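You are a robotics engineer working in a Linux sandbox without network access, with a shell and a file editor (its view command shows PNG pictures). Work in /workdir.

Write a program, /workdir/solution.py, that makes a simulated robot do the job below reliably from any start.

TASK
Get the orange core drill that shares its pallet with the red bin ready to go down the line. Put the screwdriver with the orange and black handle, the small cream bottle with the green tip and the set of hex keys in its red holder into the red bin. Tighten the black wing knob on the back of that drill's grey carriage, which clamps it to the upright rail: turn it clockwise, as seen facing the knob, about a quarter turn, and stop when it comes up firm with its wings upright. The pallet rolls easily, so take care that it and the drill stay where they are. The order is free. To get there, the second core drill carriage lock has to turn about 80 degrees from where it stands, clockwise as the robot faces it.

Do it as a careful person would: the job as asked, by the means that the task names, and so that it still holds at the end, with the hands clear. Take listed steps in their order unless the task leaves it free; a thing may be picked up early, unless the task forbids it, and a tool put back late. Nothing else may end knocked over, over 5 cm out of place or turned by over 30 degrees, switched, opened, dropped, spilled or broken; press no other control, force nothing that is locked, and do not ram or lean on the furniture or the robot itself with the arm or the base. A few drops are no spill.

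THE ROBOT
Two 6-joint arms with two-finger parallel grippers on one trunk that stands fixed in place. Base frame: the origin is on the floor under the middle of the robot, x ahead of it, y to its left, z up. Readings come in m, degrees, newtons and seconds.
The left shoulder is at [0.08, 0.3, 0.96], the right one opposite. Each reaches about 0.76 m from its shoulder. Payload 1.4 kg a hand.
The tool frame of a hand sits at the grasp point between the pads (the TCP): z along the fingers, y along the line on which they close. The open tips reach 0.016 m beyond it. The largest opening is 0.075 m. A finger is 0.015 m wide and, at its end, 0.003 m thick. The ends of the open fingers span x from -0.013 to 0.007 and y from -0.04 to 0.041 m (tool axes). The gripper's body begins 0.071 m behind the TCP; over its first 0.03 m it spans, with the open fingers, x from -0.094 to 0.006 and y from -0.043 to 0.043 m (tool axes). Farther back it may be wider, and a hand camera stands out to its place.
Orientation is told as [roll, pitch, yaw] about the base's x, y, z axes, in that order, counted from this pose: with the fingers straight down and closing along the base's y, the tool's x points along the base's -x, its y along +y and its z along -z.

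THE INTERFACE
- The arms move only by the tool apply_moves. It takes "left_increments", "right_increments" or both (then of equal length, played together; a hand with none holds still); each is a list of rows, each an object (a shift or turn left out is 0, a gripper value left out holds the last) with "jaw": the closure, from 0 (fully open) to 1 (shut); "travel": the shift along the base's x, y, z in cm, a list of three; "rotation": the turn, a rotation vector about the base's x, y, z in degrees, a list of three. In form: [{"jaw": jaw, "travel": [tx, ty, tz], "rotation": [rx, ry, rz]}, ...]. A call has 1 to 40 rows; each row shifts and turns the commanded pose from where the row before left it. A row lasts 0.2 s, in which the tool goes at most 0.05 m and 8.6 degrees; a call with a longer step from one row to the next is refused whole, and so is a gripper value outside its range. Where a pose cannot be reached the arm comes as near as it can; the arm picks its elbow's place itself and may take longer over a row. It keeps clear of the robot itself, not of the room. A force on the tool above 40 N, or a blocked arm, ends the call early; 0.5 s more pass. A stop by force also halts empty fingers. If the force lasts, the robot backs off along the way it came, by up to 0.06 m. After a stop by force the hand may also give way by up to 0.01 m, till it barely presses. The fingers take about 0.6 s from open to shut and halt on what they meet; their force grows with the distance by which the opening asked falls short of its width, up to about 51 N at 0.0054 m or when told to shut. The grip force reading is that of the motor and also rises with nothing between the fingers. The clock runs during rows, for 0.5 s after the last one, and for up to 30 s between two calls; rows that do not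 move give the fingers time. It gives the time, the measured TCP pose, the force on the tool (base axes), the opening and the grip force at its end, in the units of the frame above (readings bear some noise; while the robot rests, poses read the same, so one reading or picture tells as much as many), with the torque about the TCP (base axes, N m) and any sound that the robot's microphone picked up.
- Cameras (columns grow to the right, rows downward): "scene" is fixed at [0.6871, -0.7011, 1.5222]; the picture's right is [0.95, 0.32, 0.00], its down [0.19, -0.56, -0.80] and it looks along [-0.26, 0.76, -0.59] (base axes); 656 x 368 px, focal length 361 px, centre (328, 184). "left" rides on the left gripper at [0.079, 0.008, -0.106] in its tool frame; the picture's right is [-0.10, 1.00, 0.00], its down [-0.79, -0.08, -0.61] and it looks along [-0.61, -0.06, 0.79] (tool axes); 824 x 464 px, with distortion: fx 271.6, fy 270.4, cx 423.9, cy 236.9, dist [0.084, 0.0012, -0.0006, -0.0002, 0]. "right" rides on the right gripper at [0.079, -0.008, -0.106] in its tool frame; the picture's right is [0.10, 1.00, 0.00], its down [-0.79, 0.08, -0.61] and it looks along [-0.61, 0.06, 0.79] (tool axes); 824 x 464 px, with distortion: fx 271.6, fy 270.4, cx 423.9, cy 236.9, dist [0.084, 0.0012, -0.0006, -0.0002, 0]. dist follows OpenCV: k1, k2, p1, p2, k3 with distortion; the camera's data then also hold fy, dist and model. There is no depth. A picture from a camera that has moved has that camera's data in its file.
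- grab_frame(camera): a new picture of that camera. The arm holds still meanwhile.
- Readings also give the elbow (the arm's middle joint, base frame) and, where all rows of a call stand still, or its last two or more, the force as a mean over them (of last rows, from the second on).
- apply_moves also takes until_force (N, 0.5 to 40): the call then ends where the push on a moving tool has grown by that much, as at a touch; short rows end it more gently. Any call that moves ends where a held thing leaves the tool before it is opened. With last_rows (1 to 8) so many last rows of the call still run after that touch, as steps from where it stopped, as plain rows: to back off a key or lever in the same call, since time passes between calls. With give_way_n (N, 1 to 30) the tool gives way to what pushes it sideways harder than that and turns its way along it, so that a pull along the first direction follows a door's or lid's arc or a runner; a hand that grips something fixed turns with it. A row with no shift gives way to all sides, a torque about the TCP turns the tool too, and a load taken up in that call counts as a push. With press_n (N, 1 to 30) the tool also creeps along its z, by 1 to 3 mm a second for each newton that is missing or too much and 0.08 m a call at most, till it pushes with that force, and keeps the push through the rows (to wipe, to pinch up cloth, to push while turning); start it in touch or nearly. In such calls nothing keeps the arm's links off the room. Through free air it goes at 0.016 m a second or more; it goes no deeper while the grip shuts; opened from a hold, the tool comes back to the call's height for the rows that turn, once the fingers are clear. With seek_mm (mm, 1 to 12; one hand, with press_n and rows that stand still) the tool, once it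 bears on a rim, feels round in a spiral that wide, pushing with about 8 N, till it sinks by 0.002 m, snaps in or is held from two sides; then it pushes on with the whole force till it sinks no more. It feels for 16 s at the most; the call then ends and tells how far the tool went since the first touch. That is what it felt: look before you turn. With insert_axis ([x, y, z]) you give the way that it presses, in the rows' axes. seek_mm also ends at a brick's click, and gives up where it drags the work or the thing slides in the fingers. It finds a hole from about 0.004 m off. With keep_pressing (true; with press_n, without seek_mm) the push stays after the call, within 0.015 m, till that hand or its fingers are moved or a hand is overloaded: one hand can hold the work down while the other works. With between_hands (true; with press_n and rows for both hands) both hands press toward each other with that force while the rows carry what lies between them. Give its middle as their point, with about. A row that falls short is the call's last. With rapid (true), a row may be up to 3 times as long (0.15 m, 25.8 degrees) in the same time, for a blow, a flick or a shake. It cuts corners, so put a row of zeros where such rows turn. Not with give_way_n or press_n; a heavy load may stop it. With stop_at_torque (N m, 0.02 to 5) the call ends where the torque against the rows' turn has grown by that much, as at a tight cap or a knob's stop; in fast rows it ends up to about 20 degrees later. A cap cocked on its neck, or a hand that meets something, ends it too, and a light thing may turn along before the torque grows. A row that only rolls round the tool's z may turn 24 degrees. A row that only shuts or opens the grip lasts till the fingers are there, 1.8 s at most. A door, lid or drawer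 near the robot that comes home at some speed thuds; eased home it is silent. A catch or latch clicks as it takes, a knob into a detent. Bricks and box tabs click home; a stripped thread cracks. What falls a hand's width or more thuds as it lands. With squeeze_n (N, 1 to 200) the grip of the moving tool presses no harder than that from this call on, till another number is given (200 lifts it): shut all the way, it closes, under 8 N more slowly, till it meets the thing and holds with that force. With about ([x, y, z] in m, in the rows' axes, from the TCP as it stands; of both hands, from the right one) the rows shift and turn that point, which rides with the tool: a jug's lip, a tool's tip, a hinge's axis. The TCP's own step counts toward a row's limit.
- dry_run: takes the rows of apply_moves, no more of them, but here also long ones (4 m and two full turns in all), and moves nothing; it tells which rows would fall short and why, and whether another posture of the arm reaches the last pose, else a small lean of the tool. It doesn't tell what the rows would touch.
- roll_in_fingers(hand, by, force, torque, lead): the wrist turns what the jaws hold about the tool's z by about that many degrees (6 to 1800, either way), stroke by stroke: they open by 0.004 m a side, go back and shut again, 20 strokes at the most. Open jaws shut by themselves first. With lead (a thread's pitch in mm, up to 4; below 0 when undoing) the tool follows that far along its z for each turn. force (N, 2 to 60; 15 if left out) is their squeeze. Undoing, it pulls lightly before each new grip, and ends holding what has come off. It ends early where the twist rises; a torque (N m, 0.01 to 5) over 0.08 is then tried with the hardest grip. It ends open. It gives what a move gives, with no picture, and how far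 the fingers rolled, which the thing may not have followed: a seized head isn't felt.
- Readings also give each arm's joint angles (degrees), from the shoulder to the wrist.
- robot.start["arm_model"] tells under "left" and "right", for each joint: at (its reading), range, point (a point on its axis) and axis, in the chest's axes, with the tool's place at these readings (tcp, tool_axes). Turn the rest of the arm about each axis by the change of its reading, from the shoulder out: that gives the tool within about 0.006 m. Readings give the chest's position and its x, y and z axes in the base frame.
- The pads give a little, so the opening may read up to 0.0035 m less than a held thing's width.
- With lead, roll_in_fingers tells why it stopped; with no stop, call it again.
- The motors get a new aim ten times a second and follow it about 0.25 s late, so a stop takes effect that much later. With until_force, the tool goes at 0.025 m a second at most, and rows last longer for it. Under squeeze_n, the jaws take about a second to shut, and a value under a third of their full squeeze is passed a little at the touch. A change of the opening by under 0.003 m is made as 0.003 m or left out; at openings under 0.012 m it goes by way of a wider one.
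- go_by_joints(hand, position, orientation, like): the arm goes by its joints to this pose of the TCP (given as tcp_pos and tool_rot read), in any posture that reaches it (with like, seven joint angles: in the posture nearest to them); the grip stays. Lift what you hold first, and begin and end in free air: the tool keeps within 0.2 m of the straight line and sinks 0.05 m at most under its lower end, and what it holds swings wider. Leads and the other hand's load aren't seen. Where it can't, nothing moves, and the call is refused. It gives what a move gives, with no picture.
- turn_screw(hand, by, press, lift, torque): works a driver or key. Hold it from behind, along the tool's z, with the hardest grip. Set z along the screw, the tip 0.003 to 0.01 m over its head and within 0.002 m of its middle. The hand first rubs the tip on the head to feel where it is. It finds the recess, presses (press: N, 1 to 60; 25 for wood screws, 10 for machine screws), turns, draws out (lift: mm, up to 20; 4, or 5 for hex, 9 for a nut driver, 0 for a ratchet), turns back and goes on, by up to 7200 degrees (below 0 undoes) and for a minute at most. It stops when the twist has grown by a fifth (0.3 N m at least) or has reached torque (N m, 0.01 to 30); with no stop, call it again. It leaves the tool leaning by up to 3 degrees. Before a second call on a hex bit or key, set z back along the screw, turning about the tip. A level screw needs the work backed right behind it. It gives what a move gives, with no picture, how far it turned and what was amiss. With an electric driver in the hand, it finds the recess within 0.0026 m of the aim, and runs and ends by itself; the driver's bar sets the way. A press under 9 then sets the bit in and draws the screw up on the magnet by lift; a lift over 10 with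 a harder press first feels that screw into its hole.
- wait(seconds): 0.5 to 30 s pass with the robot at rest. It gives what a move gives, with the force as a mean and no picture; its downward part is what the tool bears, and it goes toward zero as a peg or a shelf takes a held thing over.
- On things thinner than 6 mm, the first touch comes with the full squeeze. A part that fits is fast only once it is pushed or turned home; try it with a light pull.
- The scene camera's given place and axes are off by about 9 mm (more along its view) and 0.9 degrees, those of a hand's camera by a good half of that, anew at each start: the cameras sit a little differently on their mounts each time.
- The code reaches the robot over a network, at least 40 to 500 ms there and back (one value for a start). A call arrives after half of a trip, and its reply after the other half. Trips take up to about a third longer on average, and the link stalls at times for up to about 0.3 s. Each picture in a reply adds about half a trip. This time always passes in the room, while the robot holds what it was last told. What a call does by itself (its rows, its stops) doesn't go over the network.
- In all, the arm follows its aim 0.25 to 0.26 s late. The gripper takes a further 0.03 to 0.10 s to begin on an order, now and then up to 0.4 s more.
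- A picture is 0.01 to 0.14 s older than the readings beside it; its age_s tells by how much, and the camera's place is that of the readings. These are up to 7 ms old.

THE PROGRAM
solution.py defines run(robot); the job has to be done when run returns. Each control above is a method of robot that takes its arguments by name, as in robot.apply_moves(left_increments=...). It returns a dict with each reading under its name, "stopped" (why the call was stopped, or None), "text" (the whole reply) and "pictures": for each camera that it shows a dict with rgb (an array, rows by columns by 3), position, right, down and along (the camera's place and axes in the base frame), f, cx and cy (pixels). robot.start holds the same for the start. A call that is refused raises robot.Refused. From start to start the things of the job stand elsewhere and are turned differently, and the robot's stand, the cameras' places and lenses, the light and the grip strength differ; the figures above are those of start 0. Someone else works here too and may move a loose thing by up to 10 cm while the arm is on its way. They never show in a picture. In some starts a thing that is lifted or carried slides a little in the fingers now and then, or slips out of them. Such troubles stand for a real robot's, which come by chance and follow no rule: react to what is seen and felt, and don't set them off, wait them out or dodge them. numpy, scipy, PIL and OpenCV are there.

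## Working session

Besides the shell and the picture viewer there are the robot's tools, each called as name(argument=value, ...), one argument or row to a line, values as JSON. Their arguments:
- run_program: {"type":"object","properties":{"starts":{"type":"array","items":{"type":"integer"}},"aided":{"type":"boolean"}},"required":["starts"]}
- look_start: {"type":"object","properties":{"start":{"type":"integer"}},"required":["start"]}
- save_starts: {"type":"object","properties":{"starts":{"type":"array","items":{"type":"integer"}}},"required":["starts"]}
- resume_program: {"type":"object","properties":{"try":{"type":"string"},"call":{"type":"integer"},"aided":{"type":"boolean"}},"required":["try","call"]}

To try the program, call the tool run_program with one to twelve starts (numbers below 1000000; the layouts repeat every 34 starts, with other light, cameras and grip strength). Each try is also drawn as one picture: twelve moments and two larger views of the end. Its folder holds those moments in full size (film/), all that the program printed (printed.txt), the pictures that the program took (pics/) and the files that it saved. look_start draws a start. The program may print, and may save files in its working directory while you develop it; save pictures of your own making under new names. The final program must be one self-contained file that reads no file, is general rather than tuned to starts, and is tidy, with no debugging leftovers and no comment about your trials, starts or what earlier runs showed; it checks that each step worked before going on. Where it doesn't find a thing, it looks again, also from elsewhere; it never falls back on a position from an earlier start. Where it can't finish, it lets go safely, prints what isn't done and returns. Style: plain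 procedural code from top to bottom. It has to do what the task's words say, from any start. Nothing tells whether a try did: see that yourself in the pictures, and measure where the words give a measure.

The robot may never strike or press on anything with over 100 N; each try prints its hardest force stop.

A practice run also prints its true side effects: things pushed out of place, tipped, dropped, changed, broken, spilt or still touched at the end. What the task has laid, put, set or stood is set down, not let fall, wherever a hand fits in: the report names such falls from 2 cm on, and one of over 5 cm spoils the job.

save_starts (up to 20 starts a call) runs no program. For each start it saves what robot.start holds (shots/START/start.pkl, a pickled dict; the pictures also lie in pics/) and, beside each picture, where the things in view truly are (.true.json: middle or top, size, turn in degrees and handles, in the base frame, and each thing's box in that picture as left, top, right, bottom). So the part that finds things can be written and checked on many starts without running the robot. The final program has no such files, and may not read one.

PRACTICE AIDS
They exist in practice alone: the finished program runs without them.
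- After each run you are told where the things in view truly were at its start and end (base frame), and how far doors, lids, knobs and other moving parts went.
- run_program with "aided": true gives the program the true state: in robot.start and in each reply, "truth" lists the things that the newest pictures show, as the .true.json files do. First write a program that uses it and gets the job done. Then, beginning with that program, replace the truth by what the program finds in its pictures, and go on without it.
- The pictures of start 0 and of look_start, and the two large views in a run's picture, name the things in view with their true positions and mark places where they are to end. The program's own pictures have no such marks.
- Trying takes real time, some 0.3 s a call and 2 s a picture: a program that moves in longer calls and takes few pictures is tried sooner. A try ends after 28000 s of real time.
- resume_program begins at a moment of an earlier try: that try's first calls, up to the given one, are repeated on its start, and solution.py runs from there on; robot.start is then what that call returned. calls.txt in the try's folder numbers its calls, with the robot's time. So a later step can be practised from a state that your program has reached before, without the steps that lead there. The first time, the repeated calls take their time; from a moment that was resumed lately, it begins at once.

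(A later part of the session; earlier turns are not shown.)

```bash
cd /workdir; cat src/30_pictures.py src/35_finding.py
```

```text
# ---------------------------------------------------------------- pictures and calibration

STRIDE = 2
CELL = 0.002
MAT_GRID = np.stack(np.meshgrid(np.arange(0.3, 1.0, CELL), np.arange(-0.44, 0.4, CELL), MAT_Z,
                                indexing="ij"), -1)[:, :, 0]
PALM_CORNERS = np.array([[x, y, z] for x in (-0.09, 0.006) for y in (-0.045, 0.045) for z in (-0.06, -0.13)])
HUES = ((RED, -20, 11, 0.33, 0.14), (ORANGE, 11, 44, 0.27, 0.25), (YELLOW, 44, 72, 0.3, 0.45),
        (GREEN, 95, 149, 0.42, 0.16), (TEAL, 149, 185, 0.42, 0.2), (BLUE, 195, 240, 0.3, 0.5))


def blur(image, sigma):
    return cv2.GaussianBlur(image, (0, 0), sigma)


def grown(mask, by):
    return cv2.dilate(mask.astype(np.uint8), np.ones((2 * by + 1,) * 2, np.uint8)) > 0


def pixels(view, points):
    """The columns and rows at which points of the camera's frame show."""
    fx, fy, cx, cy, k1, k2, p1, p2 = view.lens
    depth = np.maximum(points[..., 2], 0.001)
    x, y = points[..., 0] / depth, points[..., 1] / depth
    r2 = np.minimum(x * x + y * y, 9)
    stretch = 1 + (k1 + k2 * r2) * r2 + 2 * p1 * y + 2 * p2 * x
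    return fx * (x * stretch + p2 * r2) + cx, fy * (y * stretch + p1 * r2) + cy


@cache
def ray_grid(lens, shape):
    """The directions in the camera's frame of every STRIDE-th pixel, as columns."""
    fx, fy, cx, cy, *distortion = lens
    grid = np.float32(np.mgrid[:shape[0]:STRIDE, :shape[1]:STRIDE][::-1].reshape(2, -1).T)
    flat = cv2.undistortPoints(grid[:, None], np.array([[fx, 0, cx], [0, fy, cy], [0, 0, 1]]), np.array(distortion))
    return np.float32([*flat[:, 0].T, np.ones(len(flat))])


def silhouette(view, pose, points):
    """The pixels covered by a convex body, given by its points and their frame in the camera's."""
    points = placed(pose, points)
    points = points[points[:, 2] > 0.3 * norm(points, axis=1)]
    mask = np.zeros(view.shape, np.uint8)
    if len(points):
        cv2.fillConvexPoly(mask, cv2.convexHull(np.int32(pixels(view, points)).T.copy()), 1)
    return mask > 0


def classify(rgb, mat_value):
    """Each pixel's colour; greys count by how much brighter they are than the mat."""
    hue, saturation, value = cv2.split(cv2.cvtColor(blur(rgb, 0.6), cv2.COLOR_RGB2HSV))
    colours = np.digitize(value, 1.4 * mat_value + np.array([0.06, 0.22])).astype(np.uint8)
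    for colour, first, last, least_saturation, least_value in HUES:
        colours[((hue - first) % 360 < last - first) & (saturation > least_saturation)
                & (value > least_value)] = colour
    return colours


def read_camera(picture):
    axes = Rotation.from_matrix(np.transpose([picture["right"], picture["down"], picture["along"]]))
    return frame(picture["position"], axes.as_matrix())


def add_view(job, hand, picture):
    """Keeps a picture: its colours, with the fingers masked, and the pixels that may be bare mat."""
    rgb, mount = np.float32(picture["rgb"]) / 255, job.mount[hand]
    view = SimpleNamespace(
        hand=hand, joints=joints_for(hand, NO_FLAWS, read_camera(picture) @ inv(mount)), play=np.zeros(6),
        lens=tuple(float(value) for value in (*map(picture.get, ("f", "fy", "cx", "cy")), *picture["dist"][:4])),
        shape=rgb.shape[:2], links=[])
    view.camera = camera_pose(job, view, np.r_[job.fit[hand], view.play])
    tool = inv(nudged(mount, job.flaws[hand][6:12]))
    parts = [*np.split(finger_points(job.opening[hand]), 2), PALM_CORNERS]
    fingers = grown(np.any([silhouette(view, tool, part) for part in parts], 0), 6 if job.calibrated else 14)
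    smooth = blur(rgb, 1)
    view.shade = np.log(smooth.mean(2) + 0.04)
    edges = np.hypot(cv2.Sobel(view.shade, -1, 1, 0), cv2.Sobel(view.shade, -1, 0, 1)) / 8
    colourful = np.ptp(smooth, axis=2) > 0.3 * (smooth.max(2) + 0.08)
    view.bare = ~grown(colourful | (edges > 0.09) | (smooth.mean(2) > 0.67) | fingers, 3)
    mat = view.bare & silhouette(view, inv(view.camera), MAT_GRID[50:250:5, ::5].reshape(-1, 3))
    colours = classify(rgb, np.median(smooth[mat].max(1)) if mat.sum() > 3000 else 0.2)
    view.colours = np.where(fingers, UNSEEN, colours)[::STRIDE, ::STRIDE].ravel()
    view.ways = ray_grid(view.lens, view.shape)
    job.views.append(view)
    return view


def camera_pose(job, view, fit):
    """Where a view's camera was, given its arm's flaws and its own play in units of their sizes."""
    flaws = fit[..., :18] * FLAW_SIZE
    tool = tool_pose(view.hand, flaws, view.joints + fit[..., 18:] * PLAY_SIZE)
    return tool @ nudged(job.mount[view.hand], flaws[..., 6:12])


def mat_texture(view):
    """The mat's mottling as seen from straight above."""
    columns, rows = np.float32(pixels(view, placed(inv(view.camera), MAT_GRID)))
    steep = unit(MAT_GRID - view.camera[:3, 3])[..., 2] < -0.3
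    valid = np.float32((cv2.remap(np.float32(view.bare), columns, rows, cv2.INTER_LINEAR) > 0.99) & steep)
    shade = cv2.remap(view.shade, columns, rows, cv2.INTER_LINEAR) * valid
    fine, coarse = (blur(shade, sigma) / (blur(valid, sigma) + 1e-6) for sigma in (1, 4))
    mottle = (fine - coarse) * valid
    mottle /= np.sqrt(blur(mottle**2, 6) / (blur(valid, 6) + 1e-6) + 0.004**2)
    return SimpleNamespace(mottle=np.clip(mottle, -2.5, 2.5), valid=valid, camera=view.camera)


def match_textures(one, other, reach, half=12):
    """The same spots of the mat in each of two cameras' frames, or None where too few agree."""
    side = 2 * half + 1
    shared = cv2.blur(one.valid * other.valid, (side, side))
    padded = np.pad(other.mottle, reach)
    pairs = []
    for i, j in np.argwhere(shared[half:-half:half, half:-half:half] > 0.6) * half:
        likeness = cv2.matchTemplate(padded[i:i + side + 2 * reach, j:j + side + 2 * reach],
                                     one.mottle[i:i + side, j:j + side], cv2.TM_CCORR)
        peak = np.array(np.unravel_index(likeness.argmax(), likeness.shape))
        if likeness.max() > 0.45 * side**2 * shared[i + half, j + half] and 0 < min(peak) <= max(peak) < 2 * reach:
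            before, after = (likeness[tuple(peak[:, None] + step * np.eye(2, dtype=int))] for step in (-1, 1))
            shift = peak - reach + (after - before) / (4 * likeness.max() - 2 * after - 2 * before + 1e-6)
            pairs.append(np.array([i, j]) + half + [0 * shift, shift])
    if len(pairs) < 10:
        return None
    pairs = np.stack(pairs, 1)
    agree = cv2.findHomography(pairs[0], pairs[1], cv2.RANSAC, 1.0)[1]
    if agree is None or agree.sum() < max(10, 0.3 * len(agree)):
        return None
    spots = MAT_GRID[0, 0] + np.pad(pairs[:, agree[:, 0] > 0] * CELL, ((0, 0), (0, 0), (0, 1)))
    return placed(inv(one.camera), spots[0]), placed(inv(other.camera), spots[1])


def link_view(job, index, reach, most):
    """Ties a view to the earlier ones that share most of the mat with it."""
    view = job.views[index]
    view.texture, view.links = mat_texture(view), []
    shared = [(other.texture.valid * view.texture.valid).sum() for other in job.views[:index]]
    for earlier in np.argsort(shared)[::-1][:most]:
        spots = match_textures(view.texture, job.views[earlier].texture, reach)
        if spots is not None:
            view.links.append((earlier, *spots))


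def on_mat(camera, directions):
    """Where a camera's rays meet the mat, and how that changes as the camera is nudged."""
    way = directions @ camera[:3, :3].T
    way = way * (MAT_Z - camera[2, 3]) / way[:, 2:]
    by_shift = np.eye(2, 3) - (way[:, :2] / way[:, 2:])[:, :, None] * Z
    return camera[:2, 3] + way[:, :2], np.concatenate([by_shift, np.cross(way[:, None], by_shift)], -1)


def calibrate(job, rounds):
    """Fits the arms' flaws and each view's play so that all views agree about the mat."""
    fit = np.concatenate([job.fit[hand] for hand in HANDS] + [view.play for view in job.views])
    slots = [np.r_[np.arange(18) + 18 * list(HANDS).index(view.hand), np.arange(6) + 36 + 6 * i]
             for i, view in enumerate(job.views)]
    for _ in range(rounds):
        cameras = np.array([camera_pose(job, view, fit[slot] + 0.01 * np.eye(25, 24, -1))
                            for view, slot in zip(job.views, slots)])
        slopes = difference(cameras[:, 1:], cameras[:, :1]) / 0.01
        curvature, gradient = np.eye(len(fit)), fit.copy()
        for a, view in enumerate(job.views):
            for b, spots_a, spots_b in view.links:
                (at_a, by_a), (at_b, by_b) = on_mat(cameras[a, 0], spots_a), on_mat(cameras[b, 0], spots_b)
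                error, slope = at_a - at_b, np.concatenate([by_a, -by_b], -1)
                # Errors count relative to the cameras' height, or the fit would shrink the scene.
                slope[:, :, [2, 8]] -= error[:, :, None] / (cameras[[a, b], 0, 2, 3] - MAT_Z).sum()
                size = norm(error, axis=1)
                weighted = slope * (0.15 / (max(0.001, np.median(size))**2 + size**2))[:, None, None]
                chain = np.zeros((12, len(fit)))
                chain[:6, slots[a]], chain[6:, slots[b]] = slopes[a].T, slopes[b].T
                curvature += chain.T @ np.tensordot(weighted, slope, ([0, 1], [0, 1])) @ chain
                gradient += np.tensordot(error, weighted) @ chain
        fit -= np.linalg.solve(curvature, gradient)
    for view, slot in zip(job.views, slots):
        job.fit[view.hand], view.play = fit[slot[:18]], fit[slot[18:]]
        job.flaws[view.hand] = job.fit[view.hand] * FLAW_SIZE + np.pad(view.play * PLAY_SIZE, (0, 12))
        view.camera = camera_pose(job, view, fit[slot])
# ---------------------------------------------------------------- finding things

STIFFNESS = 40.0


def glimpse(job, view, name):
    """A view's rays, each with its colour, and with the depth and agreement of what else it meets.

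    For the knob, dark is whatever is thin and darker than its surroundings.
    """
    eye, ways = view.camera[:3, 3], np.float32(view.camera[:3, :3]) @ view.ways
    colours, depth = view.colours, np.full(len(view.colours), np.inf, np.float32)
    ahead = eye[0] + ways[0] * (eye[2] - MAT_Z) / np.maximum(-ways[2], 1e-6)
    paint = np.where((ways[2] < 0) & (ahead > 0.37) & (ahead < 1.05), PLAIN, HALL)
    if name == "knob":
        away = norm(job.pose["drill"][:3, 3] + KNOB_HEIGHT * Z - eye)
        window = np.ones((int(0.013 * view.lens[0] / max(away, 0.1)) * 2 + 1,) * 2)
        darker = cv2.morphologyEx(view.shade, cv2.MORPH_BLACKHAT, window)[::STRIDE, ::STRIDE].ravel() > 0.45
        colours = np.where(colours == UNSEEN, UNSEEN, np.where(darker, DARK, PALE))
    for other in sorted(job.pose.keys() - job.lost - {name, "knob"}) if name != "knob" else ():
        its_depth, its_paint = cast(THINGS[other].parts, job.pose[other], eye, ways)
        paint, depth = np.where(its_depth < depth, its_paint, paint), np.minimum(depth, its_depth)
    return SimpleNamespace(view=view, eye=eye, ways=ways, colours=colours, depth=depth,
                           explained=np.maximum(AGREEMENT[paint, colours], 0) * (name != "knob"))


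def narrowed(sight, name, pose, margin, count=1500):
    """Some of a sight's rays that pass near a thing, each standing for the same area on it, in mm^2."""
    parts = [part for part in THINGS[name].parts if part.paint != PLAIN]
    depth = cast(parts, pose, sight.eye, sight.ways, margin)[0] + margin
    near = np.flatnonzero((depth < sight.depth + margin) & (sight.colours != UNSEEN))
    areas = (1000 * STRIDE * np.maximum(depth[near], 0.04) / sight.view.lens[0])**2 / norm(sight.ways[:, near], axis=0)
    chosen = near[np.searchsorted(np.cumsum(areas), np.linspace(0, 0.9999, count) * areas.sum())[:len(near) and count]]
    return SimpleNamespace(eye=sight.eye, ways=sight.ways[:, chosen], colours=sight.colours[chosen],
                           depth=sight.depth[chosen], explained=sight.explained[chosen], unit=areas.sum() / count)


def shown_paint(sight, name, poses):
    depth, paint = cast(THINGS[name].parts, poses, sight.eye, sight.ways)
    return np.where(depth < sight.depth + 0.004, paint, PLAIN)


def support(sights, name, poses):
    """The area that speaks for each pose of a thing, less that which speaks against it."""
    total = np.zeros(poses.shape[:-2])
    for sight in sights:
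        paint = shown_paint(sight, name, poses)
        total += sight.unit * ((AGREEMENT[paint, sight.colours] - sight.explained) * (paint != PLAIN)).sum(-1)
    return total


def judge(sights, name, pose):
    """The area of a thing that should show, its mean agreement, and whether that is proof of it."""
    cue_paint, cue_colours = THINGS[name].cue
    area, agreement, asked, told = sum((sight.unit * np.array([
        np.isin(paint, (PLAIN, RUBBER), invert=True), AGREEMENT[paint, sight.colours], paint == cue_paint,
        (paint == cue_paint) & np.isin(sight.colours, cue_colours) & (sight.explained < 0.8)]).sum(1)
        for sight in sights for paint in [shown_paint(sight, name, pose)]), np.full(4, 1e-6))
    return SimpleNamespace(area=area, agreement=agreement / area,
                           proof=agreement > 0.3 * area and told > max(60, 0.2 * asked))


def refine(sights, name, pose, nudges, rounds=12, count=60):
    """The best supported pose near this one, by mixing the given likely nudges."""
    mean, spread = np.zeros(len(nudges)), np.eye(len(nudges))
    for _ in range(rounds):
        steps = rng.multivariate_normal(mean, spread, count)
        scores = support(sights, name, nudged(pose, steps @ nudges)) - STIFFNESS * (steps**2).sum(1)
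        best = steps[np.argsort(-scores)[:count // 5]]
        spread = 0.3 * spread + 0.7 * (best - mean).T @ (best - mean) / len(best)
        mean = best.mean(0)
    return nudged(pose, mean @ nudges)


def freedom(job, name, pose):
    """The ways in which a thing may be off its pose, as rows of likely nudges."""
    shifts, turns = 0.003 * np.array([X, Y]), 2 * DEG * np.array([Z])
    if name == job.held:
        axes = tool_now(job, job.holder)[:3, :3].T
        shifts, turns = 0.003 * axes, 2.5 * DEG * axes
    elif name == "knob":
        shifts, turns = 0.004 * np.eye(3), 8 * DEG * pose[:3, :1].T
    elif name == "drill":
        turns = turns / 10
    elif name != "bin" and over_bin(job, pose):
        shifts, turns = 0.003 * np.eye(3), 2.5 * DEG * np.eye(3)
    elif pose[2, 0] > 0.7:
        turns = turns[:0]
    return np.vstack([np.pad(shifts, ((0, 0), (0, 3))), np.pad(turns, ((0, 0), (3, 0)))])


def guesses(job, name, sights, count=4000):
    """Poses at rest on the pallet that put a point of the thing's telling paint on a pixel of its colour."""
    if name == "knob":
        steps = rng.normal(size=(count, 6)) * [0.012, 0.008, 0.004, 10 * DEG, 0, 0]
        return job.pose["drill"] @ nudged(frame(KNOB_HEIGHT * Z), steps)
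    thing, (points, paints) = THINGS[name], surface(name, 0.01)
    marks, poses = points[paints == thing.cue[0]], [np.zeros((0, 4, 4))]
    heights = MAT_Z - extent(name, np.array(thing.rests))[0][:, 2]
    # The right drill is the one on the bin's pallet, and it faces the robot.
    middle, half, swivel = (job.pose["bin"][1, 3], 0.33, 2 * DEG) if name == "drill" else (0, 0.45, np.pi)
    for sight in sights:
        cues = np.flatnonzero(np.isin(sight.colours, thing.cue[1]) & (sight.explained < 0.5) & (sight.ways[2] < 0))
        if len(cues):
            ways = sight.ways[:, rng.choice(cues, 8 * count // len(sights))].T
            rest = rng.integers(len(heights), size=len(ways))
            axes = about(Z, rng.uniform(-swivel, swivel, len(ways))) @ np.array(thing.rests)[rest]
            mark = np.einsum("nij,nj->ni", axes, rng.choice(marks, len(ways)))
            reach = (heights[rest] + mark[:, 2] - sight.eye[2]) / ways[:, 2]
            places = sight.eye + ways * reach[:, None] - mark
            likely = (reach > 0.03) & (np.abs(places[:, :2] - [0.62, middle]) < [0.3, half]).all(1)
            poses.append(frame(places, axes)[likely][:count // len(sights)])
    return np.concatenate(poses)


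def rough_support(sights, name, poses):
    """A quick stand-in for support, from a few points of the thing."""
    points, paints = surface(name, 0.004 if name != "drill" else 0.02)
    few = rng.choice(np.flatnonzero(paints != PLAIN), 100)
    total = np.zeros(len(poses))
    for sight in sights:
        seen = placed(np.float32(inv(sight.view.camera) @ poses), np.float32(0.95 * points[few]))
        (columns, rows), (height, width) = pixels(sight.view, seen), sight.view.shape
        inside = (columns > 0) & (columns < width - STRIDE) & (rows > 0) & (rows < height - STRIDE)
        ray = (np.int32(rows / STRIDE + 0.5) * (width // STRIDE) + np.int32(columns / STRIDE + 0.5)) * inside
        gains = AGREEMENT[paints[few], sight.colours[ray]] - sight.explained[ray]
        total += (gains * (inside & (seen[..., 2] < sight.depth[ray] + 0.01))).sum(1)
    return total


def search(job, name, views, to_beat=0.0):
    """Seeks a thing all over the pallet in these views; whether it was found."""
    sights = [glimpse(job, view, name) for view in views]
    poses, found = guesses(job, name, sights), []
    scores = rough_support(sights, name, poses)
    while np.any(scores > 0) and len(found) < 4:
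        pose = poses[scores.argmax()]
        scores[(norm(poses[:, :3, 3] - pose[:3, 3], axis=1) < 0.03) & (np.abs(poses[:, :3, 0] @ pose[:3, 0]) > 0.8)] = 0
        for boldness in (4, 1.5):
            near = [narrowed(sight, name, pose, 0.006 * boldness, 3000 // len(sights)) for sight in sights]
            if name in TO_PUT_AWAY:
                turned = np.array([pose] + [at_rest(name, pose, about(Z, half_turn) @ rest)
                                            for rest in THINGS[name].rests for half_turn in (0, np.pi)])
                pose = turned[support(near, name, turned).argmax()]
            pose = refine(near, name, pose, boldness * freedom(job, name, pose), 10)
        found.append((judge(near, name, pose).proof * support(near, name, pose), pose))
    score, pose = max(found, key=lambda pair: pair[0], default=(0, None))
    if score > to_beat:
        job.pose[name] = pose
        job.lost.discard(name)
    return score > to_beat


def follow(job, name, view):
    """Brings a thing's pose up to date with a new view, in which it may have moved or be gone."""
    pose, sight = job.pose[name], glimpse(job, view, name)
    near = [narrowed(sight, name, pose, 0.025, 2500)]
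    if judge(near, name, pose).area < 200:
        return
    steady = refine(near, name, pose, freedom(job, name, pose))
    shifted = refine(near, name, steady, 4 * freedom(job, name, pose))
    verdict, score = judge(near, name, shifted), support(near, name, shifted)
    job.pose[name] = shifted if score > support(near, name, steady) + 120 + 0.04 * verdict.area else steady
    if name != job.held and verdict.agreement < 0.35 and judge(near, name, pose).area > 500:
        if not search(job, name, [view], max(score, 0) + 200) and verdict.agreement < -0.1:
            job.lost.add(name)


def displacement(name, new, old):
    """How far a thing's ends lie from where they were."""
    ends = np.outer([end[0] for end in extent(name, np.eye(3))], X)
    return norm(placed(new, ends) - placed(old, ends), axis=1).max()
```

```bash
cd /workdir; cat src/40_planning.py
```

```text
# ---------------------------------------------------------------- choosing grips and spots

# A grip and a spot are each made from six choices between -1 and 1, and rated by a cost: about 1
# for each margin that is just ample, and UNUSABLE or more where one is too small.
UNUSABLE = 100
RELAY_COST = 2.5
HOVER = 0.09
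RELEASE_GAP = 0.006
TRUNK = (frame([0.02, 0, 0.87]), (0.12, 0.42, 0.04), False)
WHERE_THINGS_MAY_BE = (frame([0.65, 0, MAT_Z]), (0.3, 0.5, 0.125), False)
WHERE_DRILLS_MAY_BE = (frame([0.86, 0, 1.1]), (0.3, 1.0, 0.5), False)
# The part of the pallet that things may be put on, about the drill's origin.
FREE_MIDDLE, FREE_HALF = np.array([-0.04, -0.01]), np.array([0.22, 0.3])


def other_hand(hand):
    return "left" if hand == "right" else "right"


def tool_now(job, hand):
    return tool_pose(hand, job.flaws[hand], job.joints[hand])


def obstacles(job, hand, without=(), into_bin=False):
    """The solids that a hand has to keep clear of; the other arm counts as parked."""
    other = other_hand(hand)
    elbow, _, tool = arm_frames(other, job.flaws[other], mirrored(other, PARKED))
    boxes = [TRUNK, (tool @ frame([-0.01, 0, -0.125]), (0.125, 0.055, 0.145), False),
             (elbow @ frame([-0.04, 0, 0.12], STANDING), (0.19, 0.06, 0.06), True)]
    for name in job.pose.keys() - job.lost - {job.held, *without}:
        if name != "bin":
            boxes += solids(name, job.pose[name])
        else:
            boxes += solids(name, job.pose[name])[1:] if into_bin else [(job.pose[name], BIN_SIZE / 2, False)]
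    return boxes + [WHERE_DRILLS_MAY_BE] * ("drill" in job.lost)


def tightness(margin, ample, least):
    return np.where(margin > least, (ample / np.maximum(margin, least))**2, UNUSABLE + 20 * (least - margin) / ample)


def joint_cost(joints):
    margin = np.minimum(joints - LOWEST, HIGHEST - joints) * [1, 1, 0.35, 1, 1, 1]
    return tightness(margin.min(-1), 7 * DEG, 2.5 * DEG)


def arm_clearance(job, hand, joints, opening, boxes):
    """How near the arm comes to the solids or the mat; the fingers may come close to the mat."""
    points = arm_points(hand, job.flaws[hand], joints, opening)
    over_mat = points[..., 2] - MAT_Z + np.where(ARM_RADII > 0, -0.004, 0.012)
    return (np.minimum(distance(points, boxes), over_mat) - ARM_RADII).min(-1)


def raised(tool, height):
    """The tool lifted, at first in the plane of its pads so that they slide off what is between them."""
    across = tool[..., :3, 1]
    return frame(Z * height - across * across[..., 2:] * np.minimum(height, 0.03)) @ tool


def visit_cost(job, hand, tools, openings, boxes, cost, tries):
    """The given costs plus that of coming down to each tool pose; only the most hopeful are tried."""
    low = joints_for(hand, job.flaws[hand], tools)
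    high = joints_for(hand, job.flaws[hand], raised(tools, HOVER))
    cost = cost + np.maximum(joint_cost(low), joint_cost(high))
    tried = np.argsort(cost + rng.uniform(0, 4, len(cost)))[:tries]
    room = np.minimum(arm_clearance(job, hand, low[tried], openings[tried], boxes),
                      arm_clearance(job, hand, high[tried], openings[tried], boxes) - 0.006)
    total = np.full(len(cost), np.inf)
    total[tried] = cost[tried] + tightness(room, 0.008, 0.002)
    return total


def any_choices(count):
    return rng.uniform(-1, 1, (count, 6))


def subset(options, index):
    return SimpleNamespace(**{key: values[index] for key, values in vars(options).items()})


def fittest(options, count):
    return subset(options, np.argsort(options.cost + rng.uniform(0, 2, len(options.cost)))[:count])


def polish(rate, choices, costs, generations=14):
    """The cheapest row of choices that breeding from the best of these comes to, and its cost."""
    for _ in range(generations):
        best = np.argsort(costs)[:20]
        parents = choices[rng.choice(best, (3, 120))]
        noise = rng.normal(size=parents[0].shape) * (rng.random(parents[0].shape) < 0.4)
        children = np.clip(parents[0] + (parents[1] - parents[2]) * rng.uniform(-1, 0.7, (120, 1)).clip(0)
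                           + noise * 0.3 * 0.05**rng.random((120, 1)), -1, 1)
        choices, costs = np.r_[choices[best], children], np.r_[costs[best], rate(children)]
    return choices[[costs.argmin()]], costs.min()


def seated(in_hand):
    """Where a thing lies in the tool's frame once the shutting fingers have squared and centred it."""
    axis = in_hand[..., :3, 0]
    along = -(in_hand[..., :3, 3] * axis).sum(-1, keepdims=True)
    pinched = (in_hand[..., :3, 3] + along * axis) * [1, 0, 1]
    square = unit(axis * [1, 0, 1])
    return frame(pinched - along * square, turn(np.cross(axis, square)) @ in_hand[..., :3, :3])


def make_grips(name, pose, choices):
    """Ways to grip a thing that lies so: its pose in the tool's frame, its width and the opening."""
    along, tilt, side, skew, lean, gap = choices.T
    axis, standing = pose[:3, 0], pose[2, 0] > 0.7
    along, tilt = np.interp(along, (-1, 1), THINGS[name].span), (10 + 62 * tilt) * DEG
    skew, lean = 30 * DEG * np.array([skew, lean])**3 * (not standing)
    heading = heading_of(pose)
    axes = (about(Z, np.pi * side if standing else heading + np.pi * (side > 0) + skew)
            @ about(X, lean) @ about(Y, np.pi - tilt))
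    low, high = extent(name, (swing(axis, Z) if standing else about(Z, -heading)) @ pose[:3, :3])
    width = np.full(len(choices), high[1] - low[1])
    opening = np.minimum(width + 0.026 + 0.013 * gap, FULL_OPENING)
    tools = frame(pose[:3, 3] + np.outer(along, axis) + 0.003 * axes[..., 0], axes)
    floor = pose[2, 3] + extent(name, pose[:3, :3])[0][2]
    rise = np.maximum(floor + 0.003 - placed(tools, finger_points(opening))[..., 2].min(-1), 0)
    tools, own = raised(tools, rise[:, None]), solids(name, pose)
    room = np.minimum(distance(placed(tools, finger_points(opening)), own).min(-1),
                      (distance(placed(tools, PALM[:, :3]), own) - PALM[:, 3]).min(-1))
    awry = (skew / (12 * DEG))**2 + (lean / THINGS[name].lean)**2
    cost = tightness(room, 0.007, 0.003) + awry + (rise / 0.009)**4 + (tilt / (80 * DEG))**2 + choices[:, 0]**2
    return SimpleNamespace(choices=choices, grip=inv(tools) @ pose, width=width, opening=opening, awry=awry, cost=cost)


def make_picks(job, hand, name, choices, without=()):
    """Grips on a thing where it lies, with the cost of taking it so included."""
    pose = job.pose[name]
    grips, boxes = make_grips(name, pose, choices), obstacles(job, hand, [name, *without], over_bin(job, pose))
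    grips.cost = visit_cost(job, hand, pose @ inv(grips.grip), grips.opening, boxes, grips.cost, 1000)
    return grips


def make_spots(job, name, goal, choices):
    """Poses in which to let a thing go, in the bin or on the pallet, at rest or very near it."""
    yaw, pitch, roll, drop = choices[:, 2:].T
    lying = goal.rest[2, 0] < 0.7
    tipped = about(Y, 20 * DEG * pitch**3 * lying) @ about(X, 25 * DEG * roll**3 * lying)
    axes = about(Z, 1.1 * np.pi * yaw) @ tipped @ goal.rest
    low, high = extent(name, axes)
    height = 0.0015 - low[:, 2] + 0.035 * np.maximum(drop, 0)**2 * (lying and goal.into_bin)
    slack = (BIN_ROOM if goal.into_bin else FREE_HALF) - (high - low)[:, :2] / 2
    off = choices[:, :2] * np.maximum(slack - 0.004, 0)
    floor = (job.pose["bin"] @ frame((BIN_WALL - BIN_SIZE[2] / 2) * Z) if goal.into_bin
             else job.pose["drill"] @ frame([*FREE_MIDDLE, 0]))
    poses = floor @ frame(np.c_[off - (high + low)[:, :2] / 2, height], axes)
    fall = height + extent(name, goal.rest)[0][2]
    cost = (fall / 0.009)**2 + 8 * (fall > 0.017) + (name == "bottle" and lying) * 6
    if goal.into_bin:
        cost += tightness((slack - np.abs(off)).min(-1), 0.009, 0.002)
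        for other in set(TO_PUT_AWAY) - job.lost - {name}:
            # A lying thing may come to rest on another.
            sunk = frame(-0.009 * Z * lying) @ job.pose[other]
            cost += tightness(gap_between(name, poses, other, sunk), 0.005, 0.001) if over_bin(job, sunk) else 0
    else:
        room = distance(placed(poses, OUTLINE[name]), obstacles(job, "left", [name])).min(-1)
        cost += tightness(room, 0.02, 0.01) + (fall / 0.006)**2 + goal.outlook(poses)
    return SimpleNamespace(choices=choices, pose=poses, cost=cost)


def gap_between(name, poses, other, its_pose):
    return np.minimum(distance(placed(poses, OUTLINE[name]), solids(other, its_pose)).min(-1),
                      distance(placed(inv(poses) @ its_pose, OUTLINE[other]), solids(name, frame())).min(-1))


def move_cost(job, hand, name, goal, grips, spots, tries=1500):
    """The cost of each grip and spot, and of setting the thing down so."""
    cost = grips.cost + spots.cost + 3 * goal.into_bin * grips.awry
    return visit_cost(job, hand, spots.pose @ inv(seated(grips.grip)), grips.width + 2 * RELEASE_GAP,
                      obstacles(job, hand, [name], goal.into_bin), cost, tries)


def pairs_of(grips, spots, count=12000):
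    return rng.integers(len(grips.cost), size=count), rng.integers(len(spots.cost), size=count)


def best_move(job, name, picks, goal):
    """The cheapest hand, grip and spot that get a thing to a goal."""
    plans, spots = [], fittest(make_spots(job, name, goal, any_choices(4000)), 800)
    for hand, grips in picks.items():
        i, j = pairs_of(grips, spots)
        choices, cost = polish(
            lambda rows: move_cost(job, hand, name, goal, make_picks(job, hand, name, rows[:, :6]),
                                   make_spots(job, name, goal, rows[:, 6:])),
            np.c_[grips.choices[i], spots.choices[j]], move_cost(job, hand, name, goal, subset(grips, i), subset(spots, j)))
        grip = subset(make_grips(name, job.pose[name], choices[:, :6]), 0)
        plans.append(SimpleNamespace(
            name=name, hand=hand, goal=goal, grip=grip.grip, width=grip.width, opening=grip.opening, cost=cost,
            choices=choices[0, 6:], spot=make_spots(job, name, goal, choices[:, 6:]).pose[0]))
    return cheapest(plans)


def cheapest(plans):
    return min(plans, key=lambda plan: plan.cost, default=SimpleNamespace(cost=np.inf))


def possible_picks(job, name, without=()):
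    """For each hand that can take a thing, its best grips."""
    picks = {}
    for hand in HANDS:
        grips = make_picks(job, hand, name, any_choices(4000), without)
        if grips.cost.min() > 12:
            choices, _ = polish(lambda rows: make_picks(job, hand, name, rows, without).cost, grips.choices, grips.cost)
            noise = 0.1 * any_choices(600) * np.linspace(0, 1, 600)[:, None]
            grips = make_picks(job, hand, name, np.clip(choices + noise, -1, 1), without)
        if grips.cost.min() < UNUSABLE:
            picks[hand] = fittest(grips, min(400, (grips.cost < UNUSABLE).sum()))
    return picks


def resting(name, pose):
    """The ways to set a thing down that now lies so: its axes, with its length along x or upright."""
    axes = about(Z, -heading_of(pose)) @ pose[:3, :3]
    flat = max(about(X, np.arange(4) * np.pi / 2), key=lambda rest: (rest * axes).sum())
    if name != "hex keys":
        flat = swing(axes[:, 0], X) @ axes
    return [STANDING] * (name == "bottle") + [flat] * int(axes[2, 0] < 0.7)


def bin_goal(rest):
    return SimpleNamespace(into_bin=True, rest=rest)


def pallet_goal(rest, outlook=lambda poses: 0):
    """A place on the pallet; the outlook is the cost of going on from each pose."""
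    return SimpleNamespace(into_bin=False, rest=rest, outlook=outlook)


def relay_goal(job, name, rest):
    """A place on the pallet from which the thing is easy to get into the bin, or else nearer to it."""
    inside = fittest(make_spots(job, name, bin_goal(rest), any_choices(4000)), 800)
    spots = fittest(make_spots(job, name, pallet_goal(rest), any_choices(1500) * [1, 1, 1, 0, 0, 0]), 500)
    onward = np.full(len(spots.cost), np.inf)
    for hand in HANDS:
        grips = fittest(make_grips(name, frame(axes=rest), any_choices(1500)), 800)
        i, j = pairs_of(grips, inside)
        grips = subset(grips, i)
        grips.cost = move_cost(job, hand, name, bin_goal(rest), grips, subset(inside, j))
        grips = fittest(grips, 40)
        i, j = pairs_of(grips, spots)
        np.minimum.at(onward, j, visit_cost(job, hand, spots.pose[j] @ inv(grips.grip)[i], grips.opening[i],
                                            obstacles(job, hand, [name]), grips.cost[i], 3000))

    def outlook(poses):
        off = sum((((poses[:, None] - spots.pose)[..., :2, column] / scale)**2).sum(-1)
                  for column, scale in ((0, 0.2), (3, 0.025)))
        return np.minimum((0.7 * onward + off).min(1), 30 + 50 * norm(poses[:, :2, 3] - job.pose["bin"][:2, 3], axis=1))
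    return pallet_goal(rest, outlook)


def aside_goal(job, name, away_from):
    """A place on the pallet well away from another thing, and toward the bin."""
    def outlook(poses):
        apart = distance(poses[:, :3, 3], solids(away_from, job.pose[away_from]))
        near_bin = distance(poses[:, :3, 3], solids("bin", job.pose["bin"]))
        return tightness(apart, 0.12, 0.06) + tightness(near_bin, 0.05, 0.02) + 5 * near_bin
    return pallet_goal(resting(name, job.pose[name])[0], outlook)


def plan_toward_bin(job, name, picks):
    """The best way to put a thing into the bin, or else to a spot from which that can be done."""
    rests = resting(name, job.pose[name])
    direct = cheapest([best_move(job, name, picks, bin_goal(rest)) for rest in rests])
    reluctance = RELAY_COST * (1 + 2 * job.relays[name])
    if direct.cost < 7 + reluctance or not picks:
        return direct
    relay = best_move(job, name, picks, relay_goal(job, name, rests[0]))
    return relay if relay.cost + reluctance < direct.cost else direct


def ease_of(picks):
    return min([grips.cost.min() for grips in picks.values()], default=UNUSABLE)


def plan_next(job, to_do):
    """The next thing to move, and how. The long screwdriver goes in first and the tall bottle last."""
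    for name in to_do:
        picks = possible_picks(job, name)
        for other in to_do if ease_of(picks) > 8 else ():
            if other != name and job.relays[other] < 3 and ease_of(possible_picks(job, name, [other])) < ease_of(picks) - 5:
                aside = best_move(job, other, possible_picks(job, other), aside_goal(job, other, name))
                if aside.cost < min(ease_of(picks) + 3, 25):
                    return aside
        plan = plan_toward_bin(job, name, picks)
        if plan.cost < UNUSABLE:
            return plan
    return None


def refit_spot(job, plan):
    """Fits the plan's spot anew to how the thing now lies in the fingers; whether it is usable."""
    boxes = obstacles(job, plan.hand, [plan.name], plan.goal.into_bin)

    def rate(rows):
        spots = make_spots(job, plan.name, plan.goal, rows)
        change = difference(spots.pose, plan.spot)
        cost = spots.cost + np.minimum((norm(change[:, :3], axis=1) / 0.03)**2 + (norm(change[:, 3:], axis=1) / 0.4)**2, 5)
        return visit_cost(job, plan.hand, spots.pose @ inv(job.grip), np.full(len(rows), plan.width + 2 * RELEASE_GAP),
                          boxes, cost, 600)
    choices = np.r_[[plan.choices], any_choices(2500)]
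    choices, plan.cost = polish(rate, choices, rate(choices))
    plan.choices, plan.spot = choices[0], make_spots(job, plan.name, plan.goal, choices).pose[0]
    return plan.cost < UNUSABLE
```

```bash
cd /workdir; cat src/50_moving.py src/60_job.py
```

```text
# ---------------------------------------------------------------- moving and looking

# How far each joint stays behind its aim by friction, and the torque that turns it by a radian.
FRICTION = np.array([0.28, 0.85, 0.4, 0.25, 0.35, 0.33]) * DEG
JOINT_STIFFNESS = np.array([80, 80, 80, 10, 10, 10])


class Setback(Exception):
    """A step didn't work; the job goes on from a fresh look."""


def read_tool(reply, hand):
    axes = Rotation.from_euler("xyz", reply[hand + "_tool_rot"], degrees=True).as_matrix()
    return frame(reply[hand + "_tcp_pos"], axes * [-1, 1, -1])


def note_readings(job, reply):
    for hand in HANDS:
        job.joints[hand] = joints_for(hand, NO_FLAWS, read_tool(reply, hand))
        job.opening[hand] = reply[hand + "_grip_width"]
    if job.held:
        job.pose[job.held] = tool_now(job, job.holder) @ job.grip


def send(job, hand, rows, **options):
    """Runs rows on one arm; why they were stopped, or None."""
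    reply = job.robot.apply_moves(**{hand + "_increments": rows}, **options)
    note_readings(job, reply)
    if reply["stopped"]:
        job.aim[hand], job.sag[hand] = job.joints[hand], np.zeros(6)
    return reply["stopped"]


def rows_along(hand, aims, pace):
    """Even rows along a line of joint aims, and the aim at the end of each."""
    dense = np.vstack([np.linspace(a, b, 12, endpoint=False) for a, b in zip(aims, aims[1:])] + [aims[-1]])
    tools = tool_pose(hand, NO_FLAWS, dense)
    steps = difference(tools[1:], tools[:-1])
    lengths = np.maximum(norm(steps[:, :3], axis=1) / 0.042, norm(steps[:, 3:], axis=1) / (7.5 * DEG))
    along = np.r_[0, np.cumsum(lengths + 1e-9)]
    marks = np.linspace(0, along[-1], int(along[-1] / pace) + 2)
    ends = np.transpose([np.interp(marks, along, joint) for joint in dense.T])
    tools = tool_pose(hand, NO_FLAWS, ends)
    return [{"travel": (100 * step[:3]).tolist(), "rotation": (step[3:] / DEG).tolist()}
            for step in difference(tools[1:], tools[:-1])], ends[1:]


def sag(job, hand, joints):
    """How far the weight of what a hand carries turns each joint."""
    if not job.held or job.holder != hand:
        return np.zeros(6)
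    balance = job.grip @ frame(np.mean(THINGS[job.held].span) * X)
    heights = (tool_pose(hand, NO_FLAWS, joints + 0.001 * np.eye(7, 6, -1)) @ balance)[:, 2, 3]
    return THINGS[job.held].weight * (heights[0] - heights[1:]) / 0.001 / JOINT_STIFFNESS


def drive(job, hand, path, pace=1.0, friction=FRICTION, **options):
    """Leads an arm through joint waypoints, making up for friction and sag; why it was stopped, or None."""
    aims, last = [job.aim[hand]], job.joints[hand]
    lead = job.aim[hand] + job.sag[hand] - last
    for joints in path:
        lead = np.where(np.abs(joints - last) > 0.08 * DEG, friction * np.sign(joints - last), lead)
        job.sag[hand] = sag(job, hand, joints)
        aims += [last + lead - sag(job, hand, last), joints + lead - job.sag[hand]]
        last = joints
    rows, ends = rows_along(hand, aims, pace)
    for first in range(0, len(rows), 39):
        job.aim[hand] = ends[first:first + 39][-1]
        stopped = send(job, hand, rows[first:first + 39] + [{}], **options)
        if stopped:
            return stopped
    return None


def move(job, hand, path, pace=1.0, friction=FRICTION):
    stopped = drive(job, hand, path, pace, friction)
    if stopped:
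        raise Setback(f"the {hand} arm was stopped: {stopped}")


def line_to(job, hand, tool):
    """Joint waypoints that take the tool straight to a pose, as far as the joints allow."""
    start = tool_now(job, hand)
    step = difference(tool, start)
    shares = np.linspace(0, 1, int(norm(step[:3]) / 0.02 + norm(step[3:]) / 0.15) + 2)[1:]
    path = joints_for(hand, job.flaws[hand], nudged(start, np.outer(shares, step)))
    return np.clip(path, LOWEST - 2 * DEG, HIGHEST + DEG)


def glide(job, hand, tool, pace=0.4, corrections=0):
    """Moves the tool straight to a pose, and then makes up for what it falls short."""
    path = line_to(job, hand, tool)
    move(job, hand, path, pace)
    for _ in range(corrections):
        error = difference(tool, tool_now(job, hand))
        if norm(error[:3]) + 0.1 * norm(error[3:]) < 0.0022:
            break
        lead = (job.aim[hand] + job.sag[hand] - job.joints[hand]) * np.sign(path[-1] - job.joints[hand])
        move(job, hand, path[-1:], pace, np.clip(lead, 0.8 * FRICTION, 1.8 * FRICTION))


def way_clearance(job, hand, joints, boxes):
    """How near the arm and what it holds come to the solids."""
    room = arm_clearance(job, hand, joints, job.opening[hand], boxes)
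    if job.held and job.holder == hand:
        load = placed(tool_pose(hand, job.flaws[hand], joints) @ job.grip, OUTLINE[job.held])
        room = np.minimum(room, np.minimum(distance(load, boxes), load[..., 2] - MAT_Z).min(-1))
    return room


def travel(job, hand, goal):
    """Takes an arm to these joints by the shortest of some ways that keep well clear of everything."""
    start, boxes = job.joints[hand], obstacles(job, hand) + [WHERE_THINGS_MAY_BE] * bool(job.lost - {"knob"})
    if np.abs(goal - start).max() < 1.5 * DEG:
        return
    ends = way_clearance(job, hand, np.array([start, goal]), boxes)
    bends = np.array([start + (goal - start) * share for share in (1 / 3, 2 / 3)])
    best, spread = None, np.array([15, 15, 15, 15, 12, 20]) * DEG
    for count in (1, 120, 120, 120, 120):
        detours = rng.normal(size=(count, 2, 6)) * 0.7 + rng.normal(size=(count, 1, 6)) * 0.7
        detours *= spread * rng.random((count, 1, 1)) * (np.arange(count) > 0)[:, None, None]
        vias = np.clip(bends + detours, LOWEST + 3 * DEG, HIGHEST - 3 * DEG)
        corners = np.concatenate([np.tile(start, (count, 1, 1)), vias, np.tile(goal, (count, 1, 1))], 1)
        joints = np.linspace(corners[:, :-1], corners[:, 1:], 10, axis=2)
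        lengths = norm(np.diff(corners, axis=1) * [1, 1, 1, 0.6, 0.5, 0.3], axis=2)
        room = way_clearance(job, hand, joints, boxes)
        costs = (lengths * (1 + np.mean((np.maximum(0.04 - room, 0) / 0.01)**2, 2))).sum(1)
        costs += 1e3 * np.maximum(min(0.015, ends.min() - 0.001) - room.min((1, 2)), 0)
        best = costs.argmin()
        bends = vias[best]
        if room[best].min() > 0.04:
            break
    if room[best].min() < min(0.004, ends.min() - 0.004):
        raise Setback(f"the {hand} arm has no clear way")
    move(job, hand, [*bends, goal], 0.8 if job.held else 1.0)


def park(job, hand):
    travel(job, hand, mirrored(hand, PARKED))


def set_opening(job, hand, opening, squeeze=200):
    if opening == 0 or abs(opening - job.opening[hand]) > 0.003:
        send(job, hand, [{"jaw": float(np.clip(1 - opening / FULL_OPENING, 0, 1))}], squeeze_n=squeeze)


def snap(job, hand):
    return add_view(job, hand, job.robot.grab_frame(camera=hand)["pictures"][hand])


def look(job, hand):
    """Takes a picture, and brings the calibration and all loose things up to date with it."""
    view = snap(job, hand)
    link_view(job, len(job.views) - 1, 8, 6)
    calibrate(job, 2)
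    if job.held:
        job.pose[job.held] = tool_now(job, job.holder) @ job.grip
        follow(job, job.held, view)
        job.grip = inv(tool_now(job, job.holder)) @ job.pose[job.held]
    contents = {name: inv(job.pose["bin"]) @ job.pose[name] for name in TO_PUT_AWAY if in_bin(job, name)}
    for name in ("bin", *TO_PUT_AWAY[::-1]):
        if name in contents:
            job.pose[name] = job.pose["bin"] @ contents[name]
        if name in job.lost:
            search(job, name, [view], 200)
        elif name != job.held:
            follow(job, name, view)
    return view
# ---------------------------------------------------------------- getting to know the pallet

# Joint angles for views of the pallet from many sides, all short of the drill and above the things.
SURVEY = ((-15, 18, 88, 77, -9, 69), (-34, 29, 61, 63, -31, 39), (-38, 35, 54, 66, -1, 82),
          (-27, 30, 81, 74, 1, -51), (-21, 19, 70, 63, 9, -84), (-10, 13, 120, -17, 38, -79),
          (-3, 9, 145, -40, 25, -75))


def begin(robot):
    """All that is known about the job, as it stands at the start."""
    job = SimpleNamespace(
        robot=robot, joints={}, opening={}, mount={}, fit={}, flaws={}, calibrated=False, views=[],
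        pose={}, lost=set(THINGS), held=None, holder=None, grip=None,
        relays=dict.fromkeys(TO_PUT_AWAY, 0))
    note_readings(job, robot.start)
    job.aim, job.sag = dict(job.joints), dict.fromkeys(HANDS, np.zeros(6))
    for hand in HANDS:
        picture = robot.start["pictures"][hand]
        job.mount[hand] = inv(read_tool(robot.start, hand)) @ read_camera(picture)
        job.fit[hand], job.flaws[hand] = NO_FLAWS, NO_FLAWS
        add_view(job, hand, picture)
    return job


def survey(job):
    """Looks over the pallet with both hands, calibrates the arms, and finds the things."""
    move(job, "right", [mirrored("right", PARKED)])
    for hand in HANDS:
        set_opening(job, hand, 0, 20)
        for degrees in SURVEY:
            travel(job, hand, mirrored(hand, degrees))
            snap(job, hand)
        park(job, hand)
    for reach in (20, 5):
        for index in range(len(job.views)):
            link_view(job, index, reach, 8)
        calibrate(job, 5)
    job.calibrated = True
    seek_lost(job, job.views)


def seek_lost(job, views):
    for name in ("bin", "drill", "knob", *TO_PUT_AWAY[::-1]):
        guide = {"bin": None, "knob": "drill"}.get(name, "bin")
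        if name in job.lost and guide not in job.lost:
            usable = [view for view in views if name != "knob" or faces_knob(job, view)]
            if usable and search(job, name, usable) and name == "knob":
                job.pose["drill"][:2, 3] = job.pose["knob"][:2, 3]


def faces_knob(job, view):
    return unit(job.pose["drill"][:3, 3] + KNOB_HEIGHT * Z - view.camera[:3, 3])[0] > 0.7


def look_around(job, wanted):
    """Looks from one new place after another, as long as any of the wanted things is lost."""
    views = []
    for hand in sorted(HANDS, key=lambda hand: hand != job.holder):
        for degrees in SURVEY[::-1] if "knob" in wanted else SURVEY:
            if not job.lost & wanted:
                return
            park(job, other_hand(hand))
            if not (job.held and job.holder == hand):
                set_opening(job, hand, 0, 20)
            travel(job, hand, mirrored(hand, degrees + rng.uniform(-3, 3, 6)))
            views.append(look(job, hand))
            seek_lost(job, views)


def recover(job, setback):
    """Gets the hands clear of the pallet and the knob after a setback."""
    print(f"Trying again: {setback}.")
    if job.held and job.opening[job.holder] < 0.015:
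        job.lost.add(job.held)
        job.held = None
    for hand in HANDS:
        tool = tool_now(job, hand)
        if tool[2, 3] < MAT_Z + 0.11:
            drive(job, hand, line_to(job, hand, raised(tool, MAT_Z + 0.12 - tool[2, 3])), 0.4)
        elif "knob" in job.pose and norm((tool - job.pose["knob"])[:3, 3]) < 0.04:
            drive(job, hand, line_to(job, hand, tool @ frame(-0.05 * Z)), 0.4)


# ---------------------------------------------------------------- the knob

KNOB_OPENING = 0.036
FIRM = 0.3


def wing_angle(job):
    """How far the knob's wings are turned clockwise from level."""
    return np.arctan2(job.pose["knob"][2, 1], job.pose["knob"][1, 1])


def knob_tool(job, back=0.0, onward=0.0):
    """The tool's pose for pinching the knob's wings, drawn back along its stem or turned on with it."""
    axes = about(X, onward) @ hand_axes(0, np.pi / 2, -np.pi / 2)
    return job.pose["knob"] @ frame(-(0.006 + back) * X, axes) @ frame(0.004 * X)


def look_at_knob(job, hand):
    follow(job, "knob", look(job, hand))
    if "knob" in job.lost:
        raise Setback("the knob isn't where it was")
    job.pose["drill"][:2, 3] = job.pose["knob"][:2, 3]


def reach_for_knob(job):
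    """Brings the open fingers of the hand that can best turn the knob around its wings."""
    way = knob_tool(job, 0, np.linspace(-wing_angle(job), 105 * DEG - wing_angle(job), 6))
    hand = min(HANDS, key=lambda hand: joint_cost(joints_for(hand, job.flaws[hand], way)).max())
    park(job, other_hand(hand))
    set_opening(job, hand, KNOB_OPENING)
    travel(job, hand, joints_for(hand, job.flaws[hand], knob_tool(job, 0.08)))
    for back in (0.035, 0.0):
        look_at_knob(job, hand)
        glide(job, hand, knob_tool(job, back), 0.35, 2)
    return hand


def twist_knob(job, hand):
    """Pinches the wings, turns them clockwise and lets go; whether they came up firm."""
    set_opening(job, hand, 0, 35)
    stopped = None
    if 0.003 < job.opening[hand] < 0.016:
        in_hand = inv(tool_now(job, hand)) @ job.pose["knob"]
        arc = knob_tool(job, 0, np.linspace(0, 105 * DEG - wing_angle(job), 12)[1:])
        stopped = drive(job, hand, joints_for(hand, job.flaws[hand], arc), 0.3, stop_at_torque=FIRM)
        turned = difference(tool_now(job, hand) @ in_hand, job.pose["knob"])[3]
        job.pose["knob"] = job.pose["knob"] @ frame(axes=about(X, min(turned, np.pi / 2 - wing_angle(job))))
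    set_opening(job, hand, KNOB_OPENING)
    glide(job, hand, tool_now(job, hand) @ frame(-0.06 * Z))
    return "torque" in (stopped or "")


def tighten_knob(job):
    """Whether the knob was turned until it came up firm with its wings upright."""
    for _ in range(5):
        try:
            look_around(job, {"knob"})
            if "knob" in job.lost:
                continue
            hand = reach_for_knob(job)
            firm = twist_knob(job, hand)
            turned_home = wing_angle(job) > 87 * DEG
            look_at_knob(job, hand)
            if firm and turned_home and wing_angle(job) > 80 * DEG:
                return True
        except Setback as setback:
            recover(job, setback)
    return False


# ---------------------------------------------------------------- putting things away

def look_for_changes(job, hand):
    """Looks again, and gives the step up if something has been moved or is gone."""
    before = {name: job.pose[name] for name in job.pose.keys() - job.lost if name == "bin" or not in_bin(job, name)}
    look(job, hand)
    for name, pose in before.items():
        if name in job.lost or displacement(name, job.pose[name], pose) > 0.015:
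            raise Setback(f"the place of the {name} has changed")


def check_hold(job):
    if job.opening[job.holder] < 0.015:
        raise Setback(f"the {job.held} slipped out")


def pick_up(job, plan):
    name, hand = plan.name, plan.hand
    park(job, other_hand(hand))
    set_opening(job, hand, plan.opening)
    travel(job, hand, joints_for(hand, job.flaws[hand], raised(job.pose[name] @ inv(plan.grip), HOVER)))
    for height in (0.04, 0.0):
        look_for_changes(job, hand)
        glide(job, hand, raised(job.pose[name] @ inv(plan.grip), height), 0.35, 2 * (height == 0))
    set_opening(job, hand, 0, THINGS[name].squeeze)
    if abs(job.opening[hand] - plan.width) > 0.009:
        set_opening(job, hand, plan.opening)
        job.lost.add(name)
        raise Setback(f"the fingers missed the {name}")
    job.held, job.holder, job.grip = name, hand, seated(inv(tool_now(job, hand)) @ job.pose[name])
    glide(job, hand, frame(HOVER * Z) @ tool_now(job, hand), 0.5)
    check_hold(job)


def over_spot(job, plan, height):
    return frame(height * Z) @ plan.spot @ inv(job.grip)


def carry(job, plan):
    """Brings the thing over its spot, which is fitted to what is seen from there."""
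    hand = plan.hand
    for _ in range(5):
        travel(job, hand, joints_for(hand, job.flaws[hand], over_spot(job, plan, HOVER)))
        check_hold(job)
        look(job, hand)
        if "bin" in job.lost:
            raise Setback("the place of the bin has changed")
        if not refit_spot(job, plan):
            plan.goal = pallet_goal(plan.goal.rest)
            refit_spot(job, plan)
        step = difference(over_spot(job, plan, HOVER), tool_now(job, hand))
        if norm(step[:3]) + 0.1 * norm(step[3:]) < 0.035:
            return


def set_down(job, plan):
    """Lowers the thing, lets what is under it take its weight, and lets go."""
    name, hand = plan.name, plan.hand
    glide(job, hand, over_spot(job, plan, 0.075), 0.35, 2)
    glide(job, hand, over_spot(job, plan, 0), 0.25, 1)
    check_hold(job)
    if (tool_now(job, hand) - over_spot(job, plan, 0))[2, 3] > 0.014:
        raise Setback(f"something was in the way of the {name}")
    job.held = None
    move(job, hand, [job.joints[hand]])
    job.pose[name] = at_rest(name, tool_now(job, hand) @ job.grip, plan.goal.rest, MAT_Z + BIN_WALL * plan.goal.into_bin)
    set_opening(job, hand, job.opening[hand] + 2 * RELEASE_GAP + 0.001)
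    glide(job, hand, raised(tool_now(job, hand), 0.03))
    glide(job, hand, frame((HOVER - 0.03) * Z) @ tool_now(job, hand), 0.7)
    job.relays[name] += not plan.goal.into_bin
    look(job, hand)


def still_out(job):
    return [name for name in TO_PUT_AWAY if not in_bin(job, name)]


def put_things_away(job):
    plan = None
    for _ in range(25):
        try:
            look_around(job, {"bin", "drill", *TO_PUT_AWAY})
            if job.lost & {"bin", "drill"}:
                continue
            if not job.held:
                plan = plan_next(job, [name for name in still_out(job) if name not in job.lost])
                if plan is None:
                    return
                pick_up(job, plan)
            carry(job, plan)
            set_down(job, plan)
        except Setback as setback:
            recover(job, setback)


def run(robot):
    job = begin(robot)
    survey(job)
    knob_is_tight = tighten_knob(job)
    put_things_away(job)
    for hand in HANDS:
        park(job, hand)
    for name in still_out(job):
        print(f"Not done: putting the {name} into the bin.")
    if not knob_is_tight:
        print("Not done: tightening the knob.")
```

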